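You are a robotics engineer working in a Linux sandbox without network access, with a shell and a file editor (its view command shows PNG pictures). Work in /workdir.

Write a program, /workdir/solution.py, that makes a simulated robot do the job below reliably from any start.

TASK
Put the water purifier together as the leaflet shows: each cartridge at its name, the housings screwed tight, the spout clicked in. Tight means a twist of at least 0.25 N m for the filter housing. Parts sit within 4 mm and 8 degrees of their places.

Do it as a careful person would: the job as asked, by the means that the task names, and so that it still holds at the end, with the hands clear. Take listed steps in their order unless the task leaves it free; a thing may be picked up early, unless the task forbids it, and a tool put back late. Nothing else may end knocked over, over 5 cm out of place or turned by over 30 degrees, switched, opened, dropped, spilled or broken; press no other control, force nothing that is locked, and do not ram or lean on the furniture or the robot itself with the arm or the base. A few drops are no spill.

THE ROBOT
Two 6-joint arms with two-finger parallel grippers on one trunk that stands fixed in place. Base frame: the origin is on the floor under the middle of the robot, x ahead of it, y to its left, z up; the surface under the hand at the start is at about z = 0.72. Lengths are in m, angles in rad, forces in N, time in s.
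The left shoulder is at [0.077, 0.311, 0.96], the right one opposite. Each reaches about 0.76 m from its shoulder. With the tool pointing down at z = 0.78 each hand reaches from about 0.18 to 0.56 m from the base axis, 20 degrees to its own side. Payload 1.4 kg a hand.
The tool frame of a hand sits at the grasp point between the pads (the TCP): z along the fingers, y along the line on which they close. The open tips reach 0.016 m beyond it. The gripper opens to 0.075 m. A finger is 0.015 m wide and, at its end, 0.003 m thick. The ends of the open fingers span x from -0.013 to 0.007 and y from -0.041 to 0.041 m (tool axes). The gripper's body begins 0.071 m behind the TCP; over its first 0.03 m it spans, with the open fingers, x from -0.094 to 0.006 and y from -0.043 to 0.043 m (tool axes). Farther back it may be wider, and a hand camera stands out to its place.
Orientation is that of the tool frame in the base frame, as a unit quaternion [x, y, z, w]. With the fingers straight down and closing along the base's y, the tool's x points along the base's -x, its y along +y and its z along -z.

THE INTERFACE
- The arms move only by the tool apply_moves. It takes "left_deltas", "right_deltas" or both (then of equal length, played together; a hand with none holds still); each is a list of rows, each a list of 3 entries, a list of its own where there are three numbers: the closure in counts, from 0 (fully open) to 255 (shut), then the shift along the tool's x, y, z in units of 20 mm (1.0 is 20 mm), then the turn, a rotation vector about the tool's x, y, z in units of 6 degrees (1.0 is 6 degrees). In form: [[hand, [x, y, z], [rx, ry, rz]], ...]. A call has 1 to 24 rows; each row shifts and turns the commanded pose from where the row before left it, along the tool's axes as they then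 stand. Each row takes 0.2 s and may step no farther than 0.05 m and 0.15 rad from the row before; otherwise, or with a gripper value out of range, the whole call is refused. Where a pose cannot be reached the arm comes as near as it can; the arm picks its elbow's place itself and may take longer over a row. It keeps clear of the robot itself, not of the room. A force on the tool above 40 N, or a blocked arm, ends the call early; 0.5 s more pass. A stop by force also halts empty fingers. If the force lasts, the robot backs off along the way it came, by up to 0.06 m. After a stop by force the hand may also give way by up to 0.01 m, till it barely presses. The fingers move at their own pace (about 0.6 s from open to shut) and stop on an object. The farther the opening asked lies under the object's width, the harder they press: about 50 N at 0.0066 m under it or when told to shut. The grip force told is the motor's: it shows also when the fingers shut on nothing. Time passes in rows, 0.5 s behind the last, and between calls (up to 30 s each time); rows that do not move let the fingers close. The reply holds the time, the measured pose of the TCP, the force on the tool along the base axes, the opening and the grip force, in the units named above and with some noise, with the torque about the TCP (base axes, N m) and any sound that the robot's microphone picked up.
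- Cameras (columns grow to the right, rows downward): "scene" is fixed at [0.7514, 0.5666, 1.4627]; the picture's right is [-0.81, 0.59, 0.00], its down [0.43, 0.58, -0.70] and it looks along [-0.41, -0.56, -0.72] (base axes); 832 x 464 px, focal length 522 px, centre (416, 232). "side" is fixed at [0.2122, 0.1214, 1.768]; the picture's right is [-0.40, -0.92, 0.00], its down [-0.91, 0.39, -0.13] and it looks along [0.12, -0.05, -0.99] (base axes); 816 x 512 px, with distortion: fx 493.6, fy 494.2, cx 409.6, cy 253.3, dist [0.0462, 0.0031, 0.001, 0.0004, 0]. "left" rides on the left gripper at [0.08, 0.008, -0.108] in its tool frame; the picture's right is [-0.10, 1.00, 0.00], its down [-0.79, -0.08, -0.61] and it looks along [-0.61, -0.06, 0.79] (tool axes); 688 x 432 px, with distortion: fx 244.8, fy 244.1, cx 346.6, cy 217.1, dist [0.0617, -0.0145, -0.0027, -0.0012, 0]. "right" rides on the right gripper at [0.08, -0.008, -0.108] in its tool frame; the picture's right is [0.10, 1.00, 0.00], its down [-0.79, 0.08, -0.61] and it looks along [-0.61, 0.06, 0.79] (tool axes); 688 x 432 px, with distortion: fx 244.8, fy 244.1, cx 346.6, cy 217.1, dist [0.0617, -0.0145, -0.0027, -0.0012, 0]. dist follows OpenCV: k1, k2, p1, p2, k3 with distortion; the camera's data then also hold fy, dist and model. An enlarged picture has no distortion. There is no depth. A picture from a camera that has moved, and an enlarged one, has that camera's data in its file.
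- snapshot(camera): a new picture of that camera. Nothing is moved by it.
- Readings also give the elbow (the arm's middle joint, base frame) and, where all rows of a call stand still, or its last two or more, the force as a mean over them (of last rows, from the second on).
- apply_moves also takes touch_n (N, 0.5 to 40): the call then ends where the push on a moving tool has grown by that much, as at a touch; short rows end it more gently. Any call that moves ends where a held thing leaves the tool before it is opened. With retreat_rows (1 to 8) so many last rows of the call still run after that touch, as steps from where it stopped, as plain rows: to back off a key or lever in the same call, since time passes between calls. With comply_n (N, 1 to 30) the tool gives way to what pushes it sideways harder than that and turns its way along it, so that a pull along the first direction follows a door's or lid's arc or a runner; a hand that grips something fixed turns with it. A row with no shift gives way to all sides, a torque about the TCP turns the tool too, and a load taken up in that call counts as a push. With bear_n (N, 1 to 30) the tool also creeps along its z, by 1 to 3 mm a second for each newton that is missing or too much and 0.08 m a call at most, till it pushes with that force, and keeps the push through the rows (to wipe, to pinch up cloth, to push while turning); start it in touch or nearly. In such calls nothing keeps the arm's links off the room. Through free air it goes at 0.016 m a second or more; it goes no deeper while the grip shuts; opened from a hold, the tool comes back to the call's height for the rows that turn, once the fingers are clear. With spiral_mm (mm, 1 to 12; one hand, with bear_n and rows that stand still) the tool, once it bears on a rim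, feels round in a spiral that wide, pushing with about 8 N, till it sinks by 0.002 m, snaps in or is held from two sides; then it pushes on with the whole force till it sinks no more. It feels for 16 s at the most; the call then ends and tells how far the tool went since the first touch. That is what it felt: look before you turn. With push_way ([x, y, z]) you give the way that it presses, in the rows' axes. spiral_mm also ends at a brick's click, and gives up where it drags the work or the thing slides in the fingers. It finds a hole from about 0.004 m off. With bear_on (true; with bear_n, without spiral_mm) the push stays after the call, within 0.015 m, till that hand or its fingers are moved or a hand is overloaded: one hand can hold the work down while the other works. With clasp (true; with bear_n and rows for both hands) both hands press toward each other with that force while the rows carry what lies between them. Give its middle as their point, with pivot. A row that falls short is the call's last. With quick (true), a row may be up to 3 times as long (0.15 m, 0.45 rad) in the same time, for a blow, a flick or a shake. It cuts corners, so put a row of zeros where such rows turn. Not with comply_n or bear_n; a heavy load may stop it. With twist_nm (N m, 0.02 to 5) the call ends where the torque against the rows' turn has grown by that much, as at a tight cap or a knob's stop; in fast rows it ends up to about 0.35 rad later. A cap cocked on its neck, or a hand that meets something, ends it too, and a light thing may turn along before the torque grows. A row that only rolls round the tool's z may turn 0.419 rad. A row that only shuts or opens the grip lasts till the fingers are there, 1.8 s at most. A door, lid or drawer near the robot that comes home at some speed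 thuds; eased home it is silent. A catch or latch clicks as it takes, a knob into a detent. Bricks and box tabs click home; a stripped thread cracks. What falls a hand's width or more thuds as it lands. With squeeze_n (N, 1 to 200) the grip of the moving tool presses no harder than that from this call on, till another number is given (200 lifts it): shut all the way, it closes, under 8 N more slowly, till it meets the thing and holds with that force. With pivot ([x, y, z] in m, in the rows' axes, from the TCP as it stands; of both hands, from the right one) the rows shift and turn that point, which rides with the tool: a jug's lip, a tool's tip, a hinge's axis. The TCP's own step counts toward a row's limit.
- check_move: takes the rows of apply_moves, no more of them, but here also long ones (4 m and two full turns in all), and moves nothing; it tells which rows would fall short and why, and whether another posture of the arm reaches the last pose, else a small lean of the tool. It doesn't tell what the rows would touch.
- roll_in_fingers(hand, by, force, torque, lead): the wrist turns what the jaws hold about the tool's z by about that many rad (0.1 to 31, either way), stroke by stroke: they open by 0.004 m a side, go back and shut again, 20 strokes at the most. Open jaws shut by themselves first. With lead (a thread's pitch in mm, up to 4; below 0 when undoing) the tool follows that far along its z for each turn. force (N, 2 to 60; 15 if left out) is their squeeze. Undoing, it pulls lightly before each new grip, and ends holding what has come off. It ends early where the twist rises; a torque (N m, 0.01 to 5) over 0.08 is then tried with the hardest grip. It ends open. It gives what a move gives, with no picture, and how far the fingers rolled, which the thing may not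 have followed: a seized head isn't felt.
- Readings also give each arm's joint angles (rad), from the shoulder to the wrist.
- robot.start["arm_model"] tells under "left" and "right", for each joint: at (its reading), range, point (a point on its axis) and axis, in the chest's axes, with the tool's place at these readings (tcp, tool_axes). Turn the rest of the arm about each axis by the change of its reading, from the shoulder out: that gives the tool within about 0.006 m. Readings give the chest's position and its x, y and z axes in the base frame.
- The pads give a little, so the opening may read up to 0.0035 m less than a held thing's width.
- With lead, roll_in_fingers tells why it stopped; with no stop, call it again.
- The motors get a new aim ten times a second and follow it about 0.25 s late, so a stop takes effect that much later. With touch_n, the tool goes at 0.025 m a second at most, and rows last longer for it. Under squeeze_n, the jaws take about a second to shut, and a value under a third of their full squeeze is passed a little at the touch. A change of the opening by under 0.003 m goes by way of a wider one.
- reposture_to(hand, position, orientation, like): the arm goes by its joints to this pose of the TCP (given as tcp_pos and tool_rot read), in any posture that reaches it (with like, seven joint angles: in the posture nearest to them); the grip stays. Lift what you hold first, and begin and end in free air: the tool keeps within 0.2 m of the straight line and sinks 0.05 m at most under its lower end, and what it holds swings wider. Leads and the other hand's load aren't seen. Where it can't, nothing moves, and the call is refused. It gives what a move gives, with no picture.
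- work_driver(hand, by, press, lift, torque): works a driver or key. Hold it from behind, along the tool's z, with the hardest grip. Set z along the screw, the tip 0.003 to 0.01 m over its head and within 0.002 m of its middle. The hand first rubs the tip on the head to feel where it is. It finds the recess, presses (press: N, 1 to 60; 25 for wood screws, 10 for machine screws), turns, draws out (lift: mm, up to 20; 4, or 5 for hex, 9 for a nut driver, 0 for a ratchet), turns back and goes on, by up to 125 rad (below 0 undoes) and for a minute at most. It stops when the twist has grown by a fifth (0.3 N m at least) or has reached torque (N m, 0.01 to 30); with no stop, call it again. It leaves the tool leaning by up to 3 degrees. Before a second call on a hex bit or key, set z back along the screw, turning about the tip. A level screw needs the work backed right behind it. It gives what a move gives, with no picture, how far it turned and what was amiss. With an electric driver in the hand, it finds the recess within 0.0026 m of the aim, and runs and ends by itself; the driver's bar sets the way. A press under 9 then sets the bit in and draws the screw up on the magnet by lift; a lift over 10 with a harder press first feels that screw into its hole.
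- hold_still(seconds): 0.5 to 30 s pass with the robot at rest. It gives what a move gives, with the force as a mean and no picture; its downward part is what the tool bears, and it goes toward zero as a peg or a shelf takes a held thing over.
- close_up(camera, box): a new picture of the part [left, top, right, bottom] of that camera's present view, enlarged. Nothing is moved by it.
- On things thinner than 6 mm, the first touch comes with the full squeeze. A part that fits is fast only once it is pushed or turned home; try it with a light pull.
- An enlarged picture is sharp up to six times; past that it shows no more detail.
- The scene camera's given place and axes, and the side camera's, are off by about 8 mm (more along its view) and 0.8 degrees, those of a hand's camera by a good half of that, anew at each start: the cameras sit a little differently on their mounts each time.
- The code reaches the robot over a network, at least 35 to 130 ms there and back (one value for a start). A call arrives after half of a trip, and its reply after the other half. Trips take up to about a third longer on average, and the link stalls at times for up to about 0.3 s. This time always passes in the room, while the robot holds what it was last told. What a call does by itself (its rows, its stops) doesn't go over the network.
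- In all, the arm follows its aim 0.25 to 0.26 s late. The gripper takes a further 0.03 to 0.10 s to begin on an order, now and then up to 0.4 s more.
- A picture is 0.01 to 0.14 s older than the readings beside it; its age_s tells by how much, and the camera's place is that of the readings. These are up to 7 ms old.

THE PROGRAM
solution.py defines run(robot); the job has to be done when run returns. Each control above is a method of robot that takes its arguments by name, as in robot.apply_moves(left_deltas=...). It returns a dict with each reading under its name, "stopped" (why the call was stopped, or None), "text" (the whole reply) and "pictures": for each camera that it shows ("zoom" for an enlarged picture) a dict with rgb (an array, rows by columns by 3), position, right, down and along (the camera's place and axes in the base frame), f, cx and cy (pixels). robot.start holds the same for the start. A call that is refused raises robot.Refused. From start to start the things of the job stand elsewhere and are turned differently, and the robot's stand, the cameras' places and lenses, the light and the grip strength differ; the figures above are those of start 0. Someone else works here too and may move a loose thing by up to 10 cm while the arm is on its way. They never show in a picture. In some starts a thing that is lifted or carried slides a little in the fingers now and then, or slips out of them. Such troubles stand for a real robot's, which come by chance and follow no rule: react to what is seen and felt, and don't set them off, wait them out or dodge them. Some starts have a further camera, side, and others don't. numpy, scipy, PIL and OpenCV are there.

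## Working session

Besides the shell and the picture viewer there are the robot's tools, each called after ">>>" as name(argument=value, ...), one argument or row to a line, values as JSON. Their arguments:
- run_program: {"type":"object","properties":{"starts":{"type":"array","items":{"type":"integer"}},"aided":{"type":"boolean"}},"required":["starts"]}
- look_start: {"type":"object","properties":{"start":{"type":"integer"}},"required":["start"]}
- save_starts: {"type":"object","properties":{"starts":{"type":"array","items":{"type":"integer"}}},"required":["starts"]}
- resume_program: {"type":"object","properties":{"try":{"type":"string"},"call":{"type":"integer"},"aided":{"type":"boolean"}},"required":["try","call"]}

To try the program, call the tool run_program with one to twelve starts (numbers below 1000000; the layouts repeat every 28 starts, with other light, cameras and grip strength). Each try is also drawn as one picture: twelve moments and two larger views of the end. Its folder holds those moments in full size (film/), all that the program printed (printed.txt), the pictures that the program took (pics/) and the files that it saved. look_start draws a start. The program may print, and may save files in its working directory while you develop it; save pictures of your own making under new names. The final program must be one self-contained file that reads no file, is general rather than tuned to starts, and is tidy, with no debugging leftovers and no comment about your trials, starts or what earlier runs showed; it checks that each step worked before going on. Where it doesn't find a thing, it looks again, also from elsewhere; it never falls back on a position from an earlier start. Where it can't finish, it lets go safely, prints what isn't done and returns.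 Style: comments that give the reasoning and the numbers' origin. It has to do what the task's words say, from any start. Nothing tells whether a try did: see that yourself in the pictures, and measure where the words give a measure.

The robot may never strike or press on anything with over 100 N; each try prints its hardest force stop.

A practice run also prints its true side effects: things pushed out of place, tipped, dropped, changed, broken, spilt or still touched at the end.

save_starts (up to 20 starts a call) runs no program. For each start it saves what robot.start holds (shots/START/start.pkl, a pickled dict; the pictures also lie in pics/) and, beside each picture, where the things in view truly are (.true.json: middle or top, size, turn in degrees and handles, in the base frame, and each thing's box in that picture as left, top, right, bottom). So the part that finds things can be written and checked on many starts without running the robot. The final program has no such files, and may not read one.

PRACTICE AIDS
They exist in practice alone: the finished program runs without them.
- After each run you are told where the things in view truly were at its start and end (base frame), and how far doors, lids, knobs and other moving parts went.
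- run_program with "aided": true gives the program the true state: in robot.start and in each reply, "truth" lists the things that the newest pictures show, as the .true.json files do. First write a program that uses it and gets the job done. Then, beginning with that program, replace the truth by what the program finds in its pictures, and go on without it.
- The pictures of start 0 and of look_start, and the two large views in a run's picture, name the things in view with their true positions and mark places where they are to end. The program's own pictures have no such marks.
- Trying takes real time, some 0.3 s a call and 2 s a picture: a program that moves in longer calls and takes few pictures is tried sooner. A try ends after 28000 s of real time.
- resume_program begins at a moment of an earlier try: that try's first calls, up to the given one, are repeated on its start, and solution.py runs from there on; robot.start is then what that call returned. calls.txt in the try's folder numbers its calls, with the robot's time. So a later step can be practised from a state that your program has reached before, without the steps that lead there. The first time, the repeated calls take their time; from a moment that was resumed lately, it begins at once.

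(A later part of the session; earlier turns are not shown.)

```bash
cd /workdir && cat src/86_plan.py && cat tools/m20.py tools/c2.py
```

```text
# ---------------------------------------------------------------- planning

# One carry: the part is taken with the tool at take (in the part's frame), counts from then on as
# turned, is held by its grip's hold of that number, and goes to the pose place with the tool at put.
Carry = collections.namedtuple("Carry", "cost part arm take turned hold place put to_goal")
END_OVER_END = pose(about_x(math.pi), Z * 0.1)
LIFT, SET_DOWN_COST = 0.04, 1.2


class Planner(Survey):
    """Chooses arm and hold, and a place to set a part down where one hold cannot do it all."""

    # How far (m) the fingers may brush what is next to a part.
    brush = 0.0

    def around(self, arm, part, at):
        """The obstacles of a hand that holds the part at this pose. What the part stands in or on
        is no wider than the part, so it is not in the fingers' way."""
        return [(frame, sizes) for frame, sizes in self.obstacles(arm, part, parked=True)
                if sizes[0] or length((frame - at)[:2, 3]) > 0.008]

    def strain(self, arm, part, at, tools, shifts=(0,), spare=0.008):
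        """For a stack of tool poses at a part, the cost of going through these shifts of them with
        the fingers this much wider than the part."""
        width = part.grip.widths[0] if stands(at) else part.grip.widths.max()
        on_tool, blocks = hand_balls(width + spare), self.around(arm, part, at)
        costs = np.zeros(len(tools))
        for by in shifts:
            alive = np.flatnonzero(np.isfinite(costs))
            if len(alive):
                q = self.chart.joints(arm.side, shifted(tools, by)[alive])
                # Postures near one in which an attempt has failed cost more, so that the next one differs.
                shun = sum(np.exp(-((q - old) ** 2).sum(1) / 0.15) for other, old in self.shunned if other is arm)
                costs[alive] = np.maximum(costs[alive], shun + ease(q, self.clearance(arm, q, on_tool, blocks) + self.brush))
        # Beyond the sides of the work place lie other people's things, so the wrist had better stay high there.
        _, y, z = carry(tools, [-0.044, 0, -0.13]).T
        return costs + 2 * ((abs(y) > 0.52) & (z < TABLE + 0.14))

    def blindness(self, part, at, tools):
        """The cost of having a fitted part or the trunk between the camera and the foot of this one."""
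        blocks = [one for other, where in self.known(part) if other.seat is not None and length((where - at)[:2, 3]) > 0.02
                  for one in other.shape.blocks(where)]
        foot, cameras = at[:3, 3] + Z * 0.015, carry(tools, [0.08, 0, -0.108])
        lines = foot + np.linspace(0.1, 0.8, 8)[:, None] * (cameras - foot)[..., None, :]
        return 1.5 * np.clip(1 - gaps(lines, np.zeros(8), blocks + TRUNK[:1]).min(-1) / 0.01, 0, 2)

    def approaches(self, arm, part, at, tools):
        """The open hand comes and goes along its fingers or upright: the cost and the shift of the better way."""
        ways = np.array([-tools[:, :3, 2], np.tile(Z, (len(tools), 1))]) * part.grip.stand_off
        costs = np.array([self.strain(arm, part, at, tools, (way, way / 2)) for way in ways])
        if part is self.spout:
            # Level fingers would meet its arch.
            costs[1, tools[:, 2, 2] > -0.7] = np.inf
        return costs.min(0), ways[(costs[1] < costs[0] - 0.1).astype(int), np.arange(len(tools))]

    def table(self, part, at, spins, shifts, spare=0.008):
        """For each arm, hold and spin of the part about its axis: the cost of holding it there and
        after these shifts, and the cost of getting there. Also the tool poses."""
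        tools = at @ spins @ part.grip.holds[:, None]
        holding, coming = np.full((2, 2, *tools.shape[:2]), np.inf)
        for k, arm in enumerate(self.arms):
            alive = (leeway(backward(arm.side, tools)) > 0) & (tools[..., 2, 2] < 0.1) & (abs(tools[..., 2, 1]) < 0.7)
            holding[k, alive] = self.strain(arm, part, at, tools[alive], shifts, spare)
            alive = np.isfinite(holding[k])
            coming[k, alive] = self.approaches(arm, part, at, tools[alive])[0]
        return holding, coming, tools

    def options(self, part, at, rise=LIFT, fitting=False):
        """For each arm and hold, the cost and the tool pose of the best way to have the part at this
        pose and to take it straight up by rise."""
        *costs, tools = self.table(part, at, SPINS[:1] if part is self.spout else SPINS, (0, Z * rise, Z * rise / 2))
        # Fingers that close on a slant roll a lying part away.
        costs = np.maximum(*costs) + 3 * tools[..., 2, 1] ** 2
        if fitting:
            costs += part.grip.fitting_costs[:, None] + self.blindness(part, at, tools)
        return costs.min(2) + part.grip.costs, tools[np.arange(len(tools)), costs.argmin(2)]

    def spots(self, room, count):
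        """Places on the table that are flat and free within this radius, spread over the work space."""
        grid = Grid(0.004)
        free = self.bare.copy()
        for x, y, radius in self.vacated:
            free = np.maximum(free, radius - np.hypot(grid.x - x, grid.y - y))
        flat = (free > room) & (grid.x > 0.22) & (grid.x < 0.6) & (abs(grid.y) < 0.45)
        if not flat.any():
            return []
        points = np.column_stack([grid.x[flat], grid.y[flat], np.full(flat.sum(), TABLE + 0.01)])
        blocks = self.fixtures + TRUNK + [one for part, at in self.known() if not part.holder
                                          for one in part.shape.blocks(at)]
        gap = gaps(points, np.zeros(len(points)), blocks, 0.1) - room
        merit = np.minimum(free[flat] - room, 0.02) + 0.3 * gap - 0.06 * np.hypot(points[:, 0] - 0.33, points[:, 1])
        merit[gap < 0.005] = -np.inf
        chosen = []
        while len(chosen) < count and merit.max() > -np.inf:
            chosen.append(points[merit.argmax()] * [1, 1, 0])
            merit[np.hypot(*(points - chosen[-1])[:, :2].T) < 0.06] = -np.inf
        return chosen

    def rests(self, part, lying):
        """Poses in which the part could be set down, each with its options."""
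        if lying and len(part.tilts) == 1:
            return []
        if part is self.spout:
            # It stands nowhere but in its socket, where it can wait turned.
            poses = self.base.mark.pose @ upright(*BASE.socket, SPOUT_SEAT) @ SPINS[1:]
            return [(at, *self.options(part, at, fitting=True)) for at in poses]
        if lying:
            poses = [shifted(part.shape.stance(math.radians(tilt), yaw, TABLE), spot)
                     for spot in self.spots(max(0.6 * part.shape.reach, 0.025), 4)
                     for tilt in part.tilts if tilt % 180 for yaw in np.arange(8) * math.pi / 4]
        else:
            poses = [upright(x, y, TABLE) for x, y, _ in self.spots(part.shape.radius + 0.008, 12)]
        return [(at, *self.options(part, at)) for at in poses]

    def starts(self, part):
        """The ways to take a part: its frame's turn, and for each arm and hold the cost and the tool's pose."""
        if part.holder:
            costs = np.full((2, len(part.grip.holds)), np.inf)
            costs[self.arms.index(part.holder), part.hold] = 0
            return [(np.eye(4), costs, np.array([part.grip.holds] * 2))]
        at, found = self.where(part), []
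        for turned in (np.eye(4), END_OVER_END)[:1 + (part in self.cartridges)]:
            costs, tools = self.options(part, at @ turned)
            found.append((turned, costs, inverse(at) @ tools))
        return found

    def easiest(self, parts, goal, rise):
        kind = parts[0]
        starts = [(part, *start) for part in parts for start in self.starts(part) if np.isfinite(start[1]).any()]
        # An end is a pose, for each arm and hold the cost from there on and the tool's pose, and whether it is the goal.
        final = [] if goal is None else [(goal, *self.options(kind, goal, rise, fitting=True), True)]
        best, rests, ends = None, [], final
        for lying, good in ((None, 2.4), (False, 7), (True, 0)):
            if lying is not None:
                rests += self.rests(kind, lying) if starts else []
                for _ in range(3):
                    onward = np.min([costs for _, costs, _, _ in ends], 0) if final else None
                    ends = final + [(at, costs + SET_DOWN_COST + ((costs + onward).min() if final else 0), tools, False)
                                    for at, costs, tools in rests]
            for (part, turned, taking, takes), (place, putting, puts, to_goal) in itertools.product(starts, ends):
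                total = taking + putting
                arm, hold = np.unravel_index(total.argmin(), total.shape)
                if total[arm, hold] < (best.cost if best else np.inf):
                    best = Carry(total[arm, hold], part, self.arms[arm], takes[arm, hold], turned, hold,
                                 place, puts[arm, hold], to_goal)
            if best and best.cost < good:
                break
        return best

    def plan(self, parts, goal=None, rise=LIFT):
        """The first carry of the easiest way to get one of these like parts to a pose, or else to any
        place of rest."""
        for self.brush in (0, 0.004, 0.008):
            best = self.easiest(parts, goal, rise)
            if best:
                note("PLAN", best.part.name, best.cost, best.arm.name, math.degrees(best.part.grip.leans[best.hold]),
                     best.to_goal, best.place[:3, 3], round(math.degrees(heading((inverse(self.base.mark.pose) @ best.place)[:3, 0]))), best.place[2, 2], self.brush)
                return best
        raise Trouble(f"no hand can take the {parts[0].name} to its place")


import sys; sys.argv=sys.argv[:1]+['-x']
src=open('/workdir/tools/mock.py').read(); exec(src[:src.index('for s in [int(a)')])
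for s in LAYS+list(range(14,26)):
    L=MLink(); J=load(s,MJob,L); L.J=J; J.bare0=J.bare; J.survey()
    for p in J.parts[:-1]: p.mark=None
    for h,n in zip(J.housings,BASE.necks): h.seat=upright(*n,HOUSING_SEAT)
    goal=J.base.mark.pose@upright(*BASE.socket,SPOUT_SEAT); at=J.spout.mark.pose
    c=J.starts(J.spout)[0][1][1,12:]; d=J.easiest([J.spout],goal,.04); m=J.meeting(J.spout,goal)[0]
    J.spout.hold=7; J.spout.holder=J.arms[1]; J.spout.in_hand=inverse(SPOUT_GRIP.holds[7]); J.spout.mark=None
    try: f=J.footing(J.arms[1],J.spout,(0,Z*.07))[:2,3]
    except Trouble: f=None
    print(s,at[:2,3],round(np.degrees(heading(at[:3,0]))),'side',np.flatnonzero(np.isfinite(c)),'direct',d and round(d.cost,1),'meet',m and round(m.cost,1),len(J.spots(.04,12)),f)
    if s==15:
        q=backward(-1,at@SPOUT_GRIP.holds[48:]); print(np.column_stack([np.degrees(np.arctan2((at@SPOUT_GRIP.holds[48:])[:,1,2],(at@SPOUT_GRIP.holds[48:])[:,0,2])),q])[17:])
exec(open('/workdir/tools/replay.py').read())
import re
for run in sys.argv[1:]:
    J=replayed(run); N=open(f'/workdir/runs/{run}/notes.txt').read().split('\n'); todo=[]
    for k,l in enumerate(N):
        if 'PLAN end plug' in l:
            ex=[m for m in N[k:k+22] if 'examine end plug' in m]
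            if len(ex)>1 and ex[0].split()[0]==ex[1].split()[0]:
                todo.append((int(ex[1].split()[0]),np.array(re.findall(r'\[([^\]]*)\]',ex[1])[0].split(),float)))
    pickle.dump(dict(base=J.base.mark.pose,fixtures=J.fixtures,bare=J.bare,errors=J.chart.errors,parts=[p.mark and p.mark.pose for p in J.parts]),open(f'/workdir/view/lay_{start_of(run)}.pkl','wb'))
    for p in J.parts: p.mark=None
    for n,c in todo[:6]:
        p=J.plugs[0]; p.mark=resting(PLUG,upright(c[0],c[1],c[2]-.0137),.002); v=J.get(n); J.picture=lambda *a:v; LINES.clear(); J.chart.solve=lambda *a:None; J.chart.add=lambda *a:None
        try: J.inspect(v.arm,p); r=round(math.degrees(math.acos(np.clip(p.mark.pose[2,2],-1,1))))
        except Trouble as e: r='lost'
        print(run,n,r,[l.split('plug')[1].split('[')[0] for l in LINES])
```

```bash
cd /workdir && cat src/70_parts.py && cat tools/mock.py && sed -n 1,80p tools/replay.py
```

```text
# ---------------------------------------------------------------- the parts and how they are held

# Heights of the fitted parts' feet over the table, from fits to pictures. A housing comes to rest
# on the start of its thread and goes down 7 mm in three turns.
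RING_SEAT, CARTRIDGE_SEAT, PLUG_SEAT, SPOUT_SEAT = 0.03, 0.031, 0.1195, 0.032
THREAD_START, HOUSING_SEAT = 0.042, 0.035
TIP_CORNERS = np.array([[0.006, 0, -0.003], [0.006, 0, 0.0155], [-0.0023, 0, 0.0156], [-0.0122, 0, 0.0069]])
SPINS = pose(about_z(np.radians(np.arange(0, 360, 10))))


class Grip:
    """Holds are poses of the tool in the part's frame: a height on its axis that lies at the point
    pad between the fingers, and a lean about the line on which they close.

    A lean of 10 to 25 degrees lets the camera see the foot of the part best. Leaning the other
    way, or so far that the place under the foot leaves the picture, a hold cannot fit the part.
    """

    def __init__(self, width, squeeze, stand_off, places, leans, spins=(0,), by_tips=False):
        self.squeeze, self.stand_off, self.pad = squeeze, stand_off, places[0][1]
        holds, leaning, costs = [], [], []
        for (height, pad, cost), lean, spin in itertools.product(places, np.radians(leans), np.radians(spins)):
            rot = hand_axes(spin, lean)
            lowest = ((TIP_CORNERS - pad) @ rot[2]).min() if by_tips else 0
            hold = pose(rot, Z * (height - lowest) - rot @ pad)
            # The gripper's body begins 0.071 m behind the TCP.
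            if by_tips or carry(inverse(hold), circle(width / 2, 0, 1)[0])[:, 2].min() > -0.062:
                holds.append(hold)
                leaning.append(lean)
                costs.append(cost)
        self.holds, self.leans, self.costs = np.array(holds), np.array(leaning), np.array(costs)
        self.widths = np.full(len(holds), width)
        # The camera sits at x = 0.08, z = -0.108 in the tool frame and sees slopes x / z of up to 0.04.
        under = carry(inverse(self.holds), circle(max(width / 2, 0.02), -0.02, 1)[0])
        slopes = ((under[..., 0] - 0.08) / (under[..., 2] + 0.108)).max(1)
        costs = 2 * np.maximum(0.15 - self.leans, 0) + 2.5 * np.maximum(self.leans - 0.42, 0) + 8 * np.maximum(slopes + 0.03, 0)
        self.fitting_costs = np.where((self.leans >= 0) & (self.leans < 1.1) & (slopes < 0.04), costs, np.inf)

    def extend(self, other):
        """Add the holds of another grip, which only serve to turn the part over or to pass it on."""
        other.fitting_costs[:] = np.inf
        for name in ("holds", "leans", "costs", "widths", "fitting_costs"):
            setattr(self, name, np.concatenate([getattr(self, name), getattr(other, name)]))


LEANS = [-135, -120, -105, -90, -75, -60, -45, -30, -15, 0, 10, 20, 30, 40, 50, 60, 75, 90, 105, 120, 135]
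# Points between the pads, in the middle of their width, from deep in the hand to near the tips.
DEEP, MIDDLE, SHALLOW, TIP = np.array([[-0.004, 0, -0.001], [-0.003, 0, 0.004], [0, 0, 0.009], [0.001, 0, 0.012]])
RING_GRIP = Grip(0.055, 45, 0.03, [(-0.001, TIP, 0), (0.0015, TIP, 0.5)], [0, 10, 20, 30, 40], by_tips=True)
PLUG_GRIP = Grip(0.015, 20, 0.035, [(0.0185, SHALLOW, 0)], LEANS[3:-1], by_tips=True)
# A plug whose knob is on the table can be taken only across its flange.
PLUG_GRIP.extend(Grip(0.028, 20, 0.035, [(0.0126, SHALLOW, 0.2)], np.outer([-1, 1], range(70, 180, 10)).ravel()))
CARTRIDGE_GRIP = Grip(0.0346, 25, 0.055, [(0.07, MIDDLE, 0), (0.05, MIDDLE, 0.1), (0.05, SHALLOW, 0.4)], LEANS[1:-1])
HOUSING_GRIP = Grip(0.0512, 45, 0.065, [(0.108, DEEP, 0), (0.075, DEEP, 0.15), (0.066, SHALLOW, 0.4)], LEANS)
SPOUT_GRIP = Grip(0.008, 50, 0.075, [(0.152, DEEP, 0)], [0, 10, 20, 25, 30, 34], [-90, 90])
# Its socket is so small that it just shows at the last two leans, which reach 25 and 45 mm farther.
SPOUT_GRIP.fitting_costs[-4:] = 2.5, 2.5, 6, 6
# From the arch's side, the spout's own tail hides its foot unless the hand leans by 20 degrees or better more.
SPOUT_GRIP.fitting_costs += np.select([SPOUT_GRIP.holds[:, 1, 0] > 0, SPOUT_GRIP.leans > 0.4, SPOUT_GRIP.leans > 0.3], [0, 0.2, 0.8], np.inf)
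# Held from the side by the middle of the shank, it leaves room for the other hand.
SPOUT_GRIP.extend(Grip(0.008, 50, 0.075, [(0.09, DEEP, 0)], [-76, -72], range(0, 360, 10)))


class Part:
    """A part lies about (mark), has been fitted (seat, a pose on the base), or is in a hand (holder,
    hold): it came from origin, the pads took it in the pose grasp, and it was last seen at in_hand.

    tilts are those of its axis (degrees) at which it can rest, floors the heights it may rest on.
    """

    def __init__(self, name, shape, grip=None, colour=None, tilts=(0,), floors=(TABLE + 0.004,)):
        self.name, self.shape, self.grip, self.colour, self.tilts, self.floors = name, shape, grip, colour, tilts, floors
        self.mark = self.holder = self.in_hand = self.grasp = self.origin = self.seat = None
        self.hold, self.turns, self.trim, self.tight = 0, 0.0, 0.0, False

    @property
    def width(self):
        return self.grip.widths[self.hold]

    @property
    def can_be_fitted(self):
        """Whether its hold lets the camera see its foot."""
        return np.isfinite(self.grip.fitting_costs[self.hold])

    def carried_balls(self):
        """In the tool frame. A housing is heavy and smooth, so it gets room to slide down in the fingers."""
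        balls = self.shape.balls()
        return moved_balls(self.in_hand, np.vstack([balls, balls[0] - [0, 0, 0.03, 0]]) if self.shape is HOUSING else balls)

    def stances(self, yaws):
        """Its poses at rest around the origin, with this many headings of a tilted axis."""
        return [self.shape.stance(math.radians(tilt), yaw, floor) for tilt in self.tilts for floor in self.floors
                for yaw in np.arange(yaws if tilt % 180 else 1) * 2 * math.pi / yaws]

    def rivals(self, at):
        """The poses that colour alone cannot tell from this one."""
        middle = carry(at, self.shape.middle)
        if isinstance(self.shape, Spout):
            return list(about_axis(at[:3, 3], at, np.radians(np.arange(0, 360, 15))))
        if self.shape is PLUG:
            return [shifted(stance, middle * [1, 1, 0]) for stance in self.stances(12)]
        if self.shape is RING and middle[2] > TABLE + 0.024:
            # On a neck it may be wedged (by up to 8 degrees) or hang from the rim (16).
            return [upright(*middle[:2], TABLE + BASE.top)] + [
                shifted(RING.stance(tilt, yaw, TABLE + BASE.top), middle * [1, 1, 0])
                for tilt in np.radians([8, 16]) for yaw in np.arange(8) * math.pi / 4]
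        if abs(at[2, 2]) > 0.5:
            return [at]
        turns = np.add.outer([0, math.pi] if self.shape is HOUSING else [0], [-0.13, 0, 0.13]).ravel()
        return list(about_axis(middle, at, turns))


def ease(q, gap):
    """Cost of a posture from its room to the joint limits and to other things (m), a bent wrist, and
    an arm that is stretched out or across the chest, where it is hard to move by a millimetre."""
    room = leeway(q)
    costs = (0.03 / np.maximum(room - 0.04, 1e-3) + 0.004 / (np.abs(gap) + 0.002)
             + 0.25 * (q[..., 4] - math.pi / 2) ** 2 + 0.03 * q[..., 5] ** 2
             + 10 * np.maximum(1.1 - q[..., 2], 0) ** 3 + 3 * np.maximum(q[..., 0] - 0.9, 0) ** 2)
    return np.where((room > 0.07) & (gap > 0), costs, np.inf)
exec(open('/workdir/tools/lay.py').read())
import traceback
VERB='-v' in sys.argv
_n=note
LOGS=[]
def note(*a,**k):
    t=' '.join(map(_fmt,a)); LOGS.append(t)
    if VERB: print(t)
class MLink(Link):
    def __init__(s):
        st=dict(pickle.load(open('/workdir/shots/0/start.pkl','rb'))); super().__init__(types.SimpleNamespace(start=st,log=[])); s.rows=0; s.calls=0; s.turned=0; s.pics=0; s.J=None; s.low=(1,'')
    def put(s,arm,q):
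        s.readings[arm.name+'_joint angles']=np.insert(q,2,0); s.readings[arm.name+'_tcp_pos']=forward(arm.side,q)[0][:3,3]
    def call(s,name,**k): s.calls+=1
    def play(s,aims,**o):
        n=max(map(len,aims.values())); s.rows+=n; s.calls+=1+(n-1)//24; s.readings['time_s']=s.rows*.2+s.calls*.7+s.pics*.5
        for arm,own in aims.items():
            q=q0=arm.q; arm.rows(own)
            for a in own:
                lag=(FRICTION_LAG+arm.load_lag(q))*(1.5 if o.get('quick') else 1); q=np.clip(q,a-lag,a+lag)
            arm.aim=own[-1]; s.put(arm,q)
            if arm.closure==255 and s.J.tightening: s.turned-=difference(forward(arm.side,q)[0],forward(arm.side,q0)[0])[2]
            s.readings[arm.name+'_torque']=[0,0,.6 if s.turned>19 and arm.closure==255 else .1]
            s.readings[arm.name+'_opening']=s.width-.001 if arm.closure==255 else .075*(1-arm.closure/255)
            s.heard+='snap'
class V:
    def forget(s): pass
class MJob(Job):
    tightening=False
    def survey(s):
        s.bare=s.bare0
        for a in s.arms: s.link.put(a,s.chart.joints(a.side,lookout(a.side,*PARKED))); a.aim=a.q
    def picture(s,arm,points=None): s.link.pics+=1; return V()
    def look(s,arm,points,things,widely=False): s.link.pics+=1; return things
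    def observe_held(s,v,p): return True
    def find_base(s,v): return True
    def see_heading(s,part): return s.yaw_on_base(part)
    def draw_spout(s,arm,part): s.lift(arm,part,LIFT)
    def inspect(s,arm,part): s.link.pics+=1; return True
    def close_on(s,arm,part,sq): s.link.width=part.width; return super().close_on(arm,part,sq)
    def find_at(s,part,seat,arm=None): s.link.pics+=1; part.mark=resting(part.shape,s.base.mark.pose@seat,.001)
    def tighten(s,seat): s.link.turned=0; s.tightening=True; super().tighten(seat); s.tightening=False
for s in [int(a) for a in sys.argv[1:] if a[0]!='-'] or LAYS:
    L=MLink(); J=load(s,MJob,L); L.J=J; J.bare0=J.bare; J.bare=None; t0=time.process_time(); LOGS.clear()
    try: J.work()
    except Exception: traceback.print_exc()
    print(s,'cpu %.0f time %.0f rows %d calls %d pics %d'%(time.process_time()-t0,L.readings['time_s'],L.rows,L.calls,L.pics),flush=True)
    if not VERB:
        for t in LOGS:
            if t.startswith(('PLAN spout','TROUBLE','PORCH')): print('   ',t)
        P=[t.split() for t in LOGS if t.startswith('PLAN')]; print('    plans',len(P),'max cost',sorted((float(next(w for w in p if w[0].isdigit())),p[1]) for p in P)[-3:],'brush',[p[-1] for p in P if p[-1]!='0'],'orbits',[t.split()[-1] for t in LOGS if t.startswith('ORBIT')])
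"offline survey on the recorded pictures of a run; aimed looks are served from the recorded ones"
exec(open('/workdir/tools/off.py').read())
import time,resource
LINES=[]
def note(*a,**k):
    if a[0] in ('candidate','leaflet','examine','PEER'): LINES.append(' '.join(map(_fmt,a)))
def start_of(run): return int(run.split('start')[1])
def replayed(run,keep=False):
    Zs=zooms(run); ns=sorted(Zs); wide=[n for n in ns if Zs[n][0]['args']['box'][2]-Zs[n][0]['args']['box'][0]>600]; near=[n for n in ns if n not in wide]
    st=pickle.load(open('/workdir/shots/0/start.pkl','rb')); st=dict(st); st.update({k:v for k,v in getlog(run)[0]['res'].items() if k!='pictures'})
    for h in SIDE: st['pictures'][h].update(getlog(run)[0]['res']['pictures'][h])
    class S(Job):
        def park(s,arm): pass
        def get(s,n):
            v=oldview(run,n,s if s.chart.fingers else None); v.arm=s.arms[v.arm.side<0]; v.n=n
            if keep: v.forget=lambda:None; s.kept.append(v)
            return v
        def tour(s):
            k=s.tours%(len(wide)//12); s.tours+=1
            if s.tours>1: note('PEER','tour')
            return [s.get(n) for n in wide[12*k:12*k+12]]
        def peer(s,points,earlier=()):
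            best=(0,wide[0])
            for n in near:
                if n in [getattr(v,'n') for v in earlier]: continue
                v=s.get(n); u=v.pixels(carry(inverse(s.chart.camera(v)),points)); sc=v.shows(u).mean()**3*v.f
                if keep: s.kept.pop()
                best=max(best,(sc,n))
            note('PEER',best); return s.get(best[1])
    J=S(Link(types.SimpleNamespace(start=st,log=[]))); J.kept=[]; J.survey(); return J
def judge(J,s):
    T=things(s%28); out=[]
    b=[t for t in T if 'base' in t['name']][0]; G=J.base.mark.pose@inverse(upright(*b['centre'][:2],TABLE,np.radians(b['yaw'])))
    for p in J.parts:
        if not p.mark: out.append(p.name[:4]+':MISSING'); continue
        at=inverse(G)@p.mark.pose; sp=p is J.spout; c=carry(at,p.shape.middle if not sp else [0,-.0235,.1])
        t=min([t for t in T if p.name in t['name'] and 'board' not in t['name']],key=lambda t:length(c-t['centre']))
        d=(c-t['centre'])*1e3; dt=np.degrees(np.arccos(min(1,at[2,2])))-t['tilt']
        w=length(d)>15 or abs(dt)>10
        out.append('%s:%d/%d/%d%s'%(p.name[:4],length(d[:2]),d[2],dt,'!!' if w else '')+(' yaw%d'%np.degrees(wrapped(heading(at[:3,0])-np.radians(t['yaw']))) if sp else ''))
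    return ' '.join(out)
```

View /workdir/runs/038_start26/film.png

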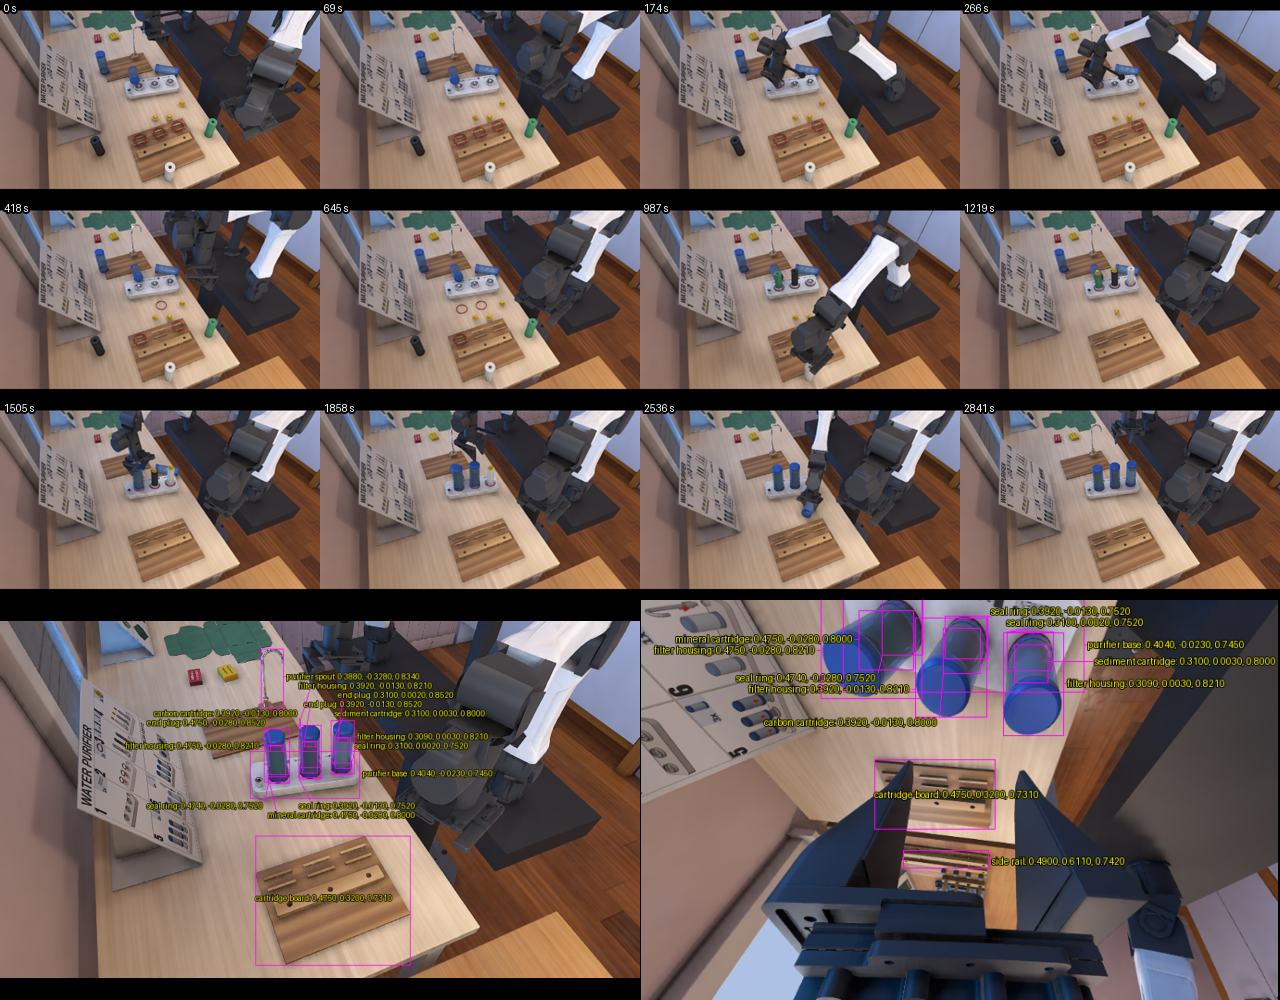

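>>> save_starts(
  starts=[26,27],
)

```text
shots/26: start.pkl, pics/000_scene.true.json, pics/000_right.true.json, pics/000_left.true.json, pics/000_side.true.json
shots/27: start.pkl, pics/000_scene.true.json, pics/000_right.true.json, pics/000_left.true.json, pics/000_side.true.json
```

```bash
cd /workdir && export OMP_NUM_THREADS=1 && (python3 tools/c2.py 038_start26 & python3 tools/c2.py 038_start27; wait) 2>&1 | tail; cat tools/lay.py; grep -n "spout\|SPOUT\|MEETING\|TROUBLE" runs/038_start26/notes.txt | cut -c1-220 | tail -50
```

```text
038_start27 254 0 [' ((0 0 117 -30) (0 0 180 180) (0 0 117 -120) (0 0 53 -60)) 1 ', ' ((0.9028 1 0 0)) 1 ']
038_start27 294 0 [' ((0 0 117 -120) (0 0 180 180) (0 0 117 -150) (0 0 117 150)) 1 ', ' ((0.867 1 0 0)) 1 ']
038_start27 340 0 [' ((0 0 117 -150) (0 0 180 180) (0 0 117 120) (0 0 53 -150)) 1 ', ' ((0.8795 1 0 0)) 1 ']
038_start26 702 0 [' ((0 0 180 180) (0 0 53 -150) (0 0 117 -60) (0 0 53 -120)) 1 ', ' ((0.9392 1 0 0)) 1 ']
038_start26 742 0 [' ((0 0 117 150) (0 0 117 180) (0 0 53 -150) (0 0 117 -150)) 1 ', ' ((0.8861 1 0 0)) 1 ']
038_start26 805 lost [' ((0 0 53 90) (0 0 53 120) (0 0 53 60) (0 0 53 150)) 1 ', ' ((0 0 0 0)) 1 ']
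038_start26 903 53 [' ((0.9243 1 53 -30) (0 0 117 60) (0.9306 1 53 -60) (0 0 117 120)) 1 ', ' ((0 0 0 0)) 1 ']
exec(open('/workdir/tools/off.py').read())
import time
def load(s,cls=None,link=None):
    "a job that has surveyed cached layout s; what the replay got wrong is taken from the truth"
    c=pickle.load(open(f'/workdir/view/lay_{s}.pkl','rb')); st=dict(pickle.load(open('/workdir/shots/0/start.pkl','rb')))
    J=(cls or Planner)(link or Link(types.SimpleNamespace(start=st,log=[]))); T=things(s%28)
    J.base.mark=resting(BASE,c['base'],.001); J.fixtures=c['fixtures']; J.bare=c['bare']; J.chart.errors=c['errors']
    b=[t for t in T if 'base' in t['name']][0]; G=c['base']@inverse(upright(*b['centre'][:2],TABLE,np.radians(b['yaw'])))
    used=[]
    for rnd in (0,1):
      for p,at in zip(J.parts,c['parts']):
        if p.mark: continue
        own=[t for t in T if p.name in t['name'] and 'board' not in t['name'] and t not in used]
        if rnd==0:
            if at is None or p is J.spout: continue
            m=carry(inverse(G)@at,p.shape.middle); t=min(own,key=lambda t:length(m-t['centre']))
            if length(m-t['centre'])<.015 and abs(np.degrees(np.arccos(min(1,at[2,2])))-t['tilt'])<10: p.mark=resting(p.shape,at,.002); used.append(t)
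        else:
            t=own[0]; used.append(t); yaw=np.radians(t['yaw']); cc=np.array(t['centre'])
            if p is J.spout: at=shifted(STORED_SPOUT.stance(0,yaw,0),(cc+about_z(yaw)@Y*.0235)*[1,1,0])
            elif t['tilt']<10: at=upright(cc[0],cc[1],t['foot_top_z'][0])
            else: at=shifted(p.shape.stance(np.radians(min(p.tilts,key=lambda a:abs(a-t['tilt']))),yaw,TABLE),cc*[1,1,0])
            p.mark=resting(p.shape,G@at,.002)
    return J
LAYS=[0,1,30,3,4,5,6,35,8,9,38,11,40,13]
2063:836 observe spout (0.82 112)
2065:836 observe spout (0.83 131)
2067:836 observe spout (0.79 157)
2069:836 observe spout (0.85 137)
2070:836 examine spout ((0.8199 5 1 -90)) 5 [ 0.42  -0.319  0.853] [ 0.    -0.023  1.   ]
2693:1247 TROUBLE the housing is not to be seen
2803:1275 candidate spout (1.15 1.107 1.095 1.061)
2805:1275 observe spout (0.83 114)
2807:1275 observe spout (0.83 129)
2809:1275 observe spout (0.78 157)
2811:1275 observe spout (0.89 156)
2812:1275 examine spout ((0.8298 4 1 -90)) 4 [ 0.42  -0.319  0.853] [ 0.    -0.023  1.   ]
2815:1277 observe spout (0.83 288)
2817:1277 observe spout (0.83 114)
2819:1277 observe spout (0.83 129)
2821:1277 observe spout (0.78 157)
2823:1277 observe spout (0.89 156)
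2824:1277 examine spout ((0.8289 5 1 -90)) 5 [ 0.42  -0.319  0.853] [ 0.    -0.023  1.   ]
3116:1346 TROUBLE the housing is not to be seen
3166:1368 candidate spout (1.17 1.094 1.089 1.037)
3168:1368 observe spout (0.8 111)
3170:1368 observe spout (0.84 133)
3172:1368 observe spout (0.77 154)
3174:1368 observe spout (0.86 151)
3175:1368 examine spout ((0.816 4 1 -90)) 4 [ 0.42  -0.323  0.853] [ 0.    -0.023  1.   ]
3179:1372 observe spout (0.81 284)
3181:1372 observe spout (0.8 111)
3183:1372 observe spout (0.84 133)
3185:1372 observe spout (0.77 154)
3187:1372 observe spout (0.86 151)
3188:1372 examine spout ((0.8133 5 1 -90)) 5 [ 0.42  -0.323  0.853] [ 0.    -0.023  1.   ]
3210:1383 TROUBLE the housing is not where it was
3343:1417 candidate spout (1.193 1.129 1.088 1.068)
3345:1417 observe spout (0.83 138)
3347:1417 observe spout (0.87 145)
3349:1417 observe spout (0.83 95)
3351:1417 observe spout (0.78 152)
3353:1417 observe spout (0.8 145)
3354:1417 examine spout ((0.8238 5 1 -90)) 5 [ 0.42  -0.323  0.853] [ 0.    -0.023  1.   ]
3357:1419 observe spout (0.8 301)
3359:1419 observe spout (0.83 138)
3361:1419 observe spout (0.87 145)
3363:1419 observe spout (0.83 95)
3365:1419 observe spout (0.78 152)
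3366:1419 examine spout ((0.8217 5 1 -90)) 5 [ 0.42  -0.323  0.853] [ 0.    -0.023  1.   ]
3559:1601 ===== click the spout in, arch to the front 2841
3560:1601 TROUBLE no hand can take the spout to its place
3562:1601 ===== click the spout in, arch to the front 2841
3563:1601 TROUBLE no hand can take the spout to its place
3565:1601 ===== click the spout in, arch to the front 2841
```

```bash
cd /workdir && cat src/00_head.py src/90_job.py
```

```text
"""Put the water purifier together: seal rings, cartridges, end plugs, housings, spout."""
import collections
import contextlib
import copy
import functools
import heapq
import itertools
import math

import cv2
import numpy as np

X, Y, Z = np.eye(3)
TABLE = 0.72


class Trouble(Exception):
    """A step did not work out; the text says which."""


# ---------------------------------------------------------------- geometry
# A pose is a 4 x 4 matrix; most helpers also take stacks of them. Lengths are in m, angles in rad.

def turn(vector):
    return cv2.Rodrigues(np.asarray(vector, float))[0]


def turn_vector(rot):
    sine = np.array([rot[2, 1] - rot[1, 2], rot[0, 2] - rot[2, 0], rot[1, 0] - rot[0, 1]]) / 2
    size, cosine = length(sine), (rot[0, 0] + rot[1, 1] + rot[2, 2] - 1) / 2
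    if size < 1e-6:
        return sine if cosine > 0 else cv2.Rodrigues(np.array(rot[:3, :3]))[0].ravel()
    return sine * math.atan2(size, cosine) / size


def about(axis, angle):
    first, second = (axis + 1) % 3, (axis + 2) % 3
    rot = np.zeros(np.shape(angle) + (3, 3))
    rot[..., axis, axis] = 1
    rot[..., first, first] = rot[..., second, second] = np.cos(angle)
    rot[..., second, first] = np.sin(angle)
    rot[..., first, second] = -rot[..., second, first]
    return rot


about_x, about_y, about_z = (functools.partial(about, axis) for axis in range(3))


def pose(rot=np.eye(3), at=(0, 0, 0)):
    out = np.zeros(np.broadcast_shapes(rot.shape[:-2], np.shape(at)[:-1]) + (4, 4))
    out[..., :3, :3], out[..., :3, 3], out[..., 3, 3] = rot, at, 1
    return out


def upright(x, y, z, yaw=0.0):
    return pose(about_z(yaw), [x, y, z])


def inverse(frame):
    rot = frame[..., :3, :3].swapaxes(-1, -2)
    return pose(rot, -(rot @ frame[..., :3, 3:])[..., 0])


def carry(frame, points):
    points, shift = np.asarray(points, float), frame[..., :3, 3]
    if frame.ndim > 2 and points.ndim > 1:
        shift = shift[..., None, :]
    return points @ frame[..., :3, :3].swapaxes(-1, -2) + shift


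def shifted(frame, by):
    return pose(frame[..., :3, :3], frame[..., :3, 3] + by)


def about_axis(point, frame, angles):
    """The frame turned about the upright line through a point."""
    return pose(at=point) @ pose(about_z(angles)) @ shifted(frame, -point)


def nudged(frame, step):
    """The frame turned about its own origin by step[:3] and shifted by step[3:]."""
    return pose(turn(step[:3]) @ frame[:3, :3], frame[:3, 3] + step[3:])


def difference(a, b):
    """The step that takes b to a."""
    return np.concatenate([turn_vector(a[:3, :3] @ b[:3, :3].T), a[:3, 3] - b[:3, 3]])


def length(vector):
    return math.sqrt(vector @ vector)


def unit(vectors):
    vectors = np.asarray(vectors, float)
    return vectors / (np.linalg.norm(vectors, axis=-1, keepdims=True) + 1e-12)


def cross(a, b):
    """Cross product along the last axis; much faster than numpy's on small arrays."""
    return a[..., [1, 2, 0]] * b[..., [2, 0, 1]] - a[..., [2, 0, 1]] * b[..., [1, 2, 0]]


def heading(vector):
    return math.atan2(vector[1], vector[0])


def wrapped(angle):
    return (angle + math.pi) % (2 * math.pi) - math.pi


def swing(start, end):
    """The smallest rotation that takes one unit vector to another."""
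    axis = cross(start, end)
    return turn(unit(axis) * math.atan2(length(axis), start @ end))


def hand_axes(yaw, tilt=0.0):
    """Fingers down, then tilted towards the heading yaw; the camera is on the side behind them."""
    return about_z(yaw) @ about_y(np.negative(tilt)) @ np.diag([-1.0, 1.0, -1.0])




# ---------------------------------------------------------------- the job

class Job(Plumber):
    def to_do(self):
        """The leaflet's steps that are left; within each, the neck that is hardest to reach comes first."""
        def reach(neck):
            return min(length(carry(self.base.mark.pose, [*BASE.necks[neck], 0]) - shoulder(side)) for side in SIDE.values())

        necks = sorted(range(3), key=reach, reverse=True) if self.base.mark else range(3)
        steps = [] if self.bare is not None else [("find the parts", self.survey)]
        for height, put in ((RING_SEAT, self.put_ring), (CARTRIDGE_SEAT, self.put_cartridge),
                            (PLUG_SEAT, self.put_plug), (THREAD_START, self.put_housing)):
            for neck in necks:
                # The labels read sediment, carbon, mineral, towards the socket.
                parts = {RING_SEAT: self.rings, CARTRIDGE_SEAT: self.cartridges[neck:neck + 1],
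                         PLUG_SEAT: self.plugs, THREAD_START: self.housings}[height]
                seat = upright(*BASE.necks[neck], height)
                fitted = self.fitted_at(parts, seat)
                if not fitted:
                    steps.append((f"fit the {parts[0].name} at neck {neck + 1}", self.install, parts, seat, put))
                if parts is self.housings and not (fitted and fitted.tight):
                    steps.append((f"tighten the housing at neck {neck + 1}", self.tighten, seat))
        if not self.spout_is_in():
            steps.append(("click the spout in, arch to the front", self.put_spout, upright(*BASE.socket, SPOUT_SEAT)))
        return steps

    def free_hands(self):
        """Set down what the hands still hold, and open them. The spout cannot stand, so it is kept."""
        for arm in self.arms:
            part = self.held_by(arm)
            if part and not self.grips(arm, part):
                self.unhand(part)
            elif part:
                self.lift(arm, part)
                if part is not self.spout:
                    plan = self.plan([part])
                    self.set_down(arm, part, plan.place, plan.put)
                elif part.can_be_fitted:
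                    self.reseat_spout(arm, part)
            if not self.held_by(arm) and arm.closure == 255:
                arm.relax()
                arm.set_opening(arm.opening + 0.013)

    def attempt(self, mishaps, step, *arguments):
        """Do a step; after mishaps, first free the hands and take stock if need be. Returns whether it worked."""
        try:
            if mishaps and self.bare is not None:
                self.free_hands()
                if (self.missing() or mishaps > 1) and not self.spout.holder:
                    self.survey()
            step(*arguments)
        except Trouble as trouble:
            print(f"Mishap: {trouble}.")
            note("TROUBLE", str(trouble))
            self.shunned += self.tried
            return False
        self.tried, self.shunned = [], []
        return True

    def leave(self):
        for step in (self.free_hands, self.lay_spout_down, *(functools.partial(self.park, arm) for arm in self.arms)):
            try:
                step()
            except Trouble as trouble:
                print(f"While clearing away: {trouble}.")

    def work(self):
        tries, mishaps = collections.Counter(), 0
        while self.to_do():
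            name, *step = self.to_do()[0]
            tries[name] += 1
            if tries[name] > 6:
                break
            note("=====", name, self.link.readings["time_s"])
            mishaps = 0 if self.attempt(mishaps, *step) else mishaps + 1
        self.leave()
        left = "; ".join(step[0] for step in self.to_do())
        print(f"Not done: {left}." if left else "The purifier is put together.")


def run(robot):
    Job(Link(robot)).work()
```

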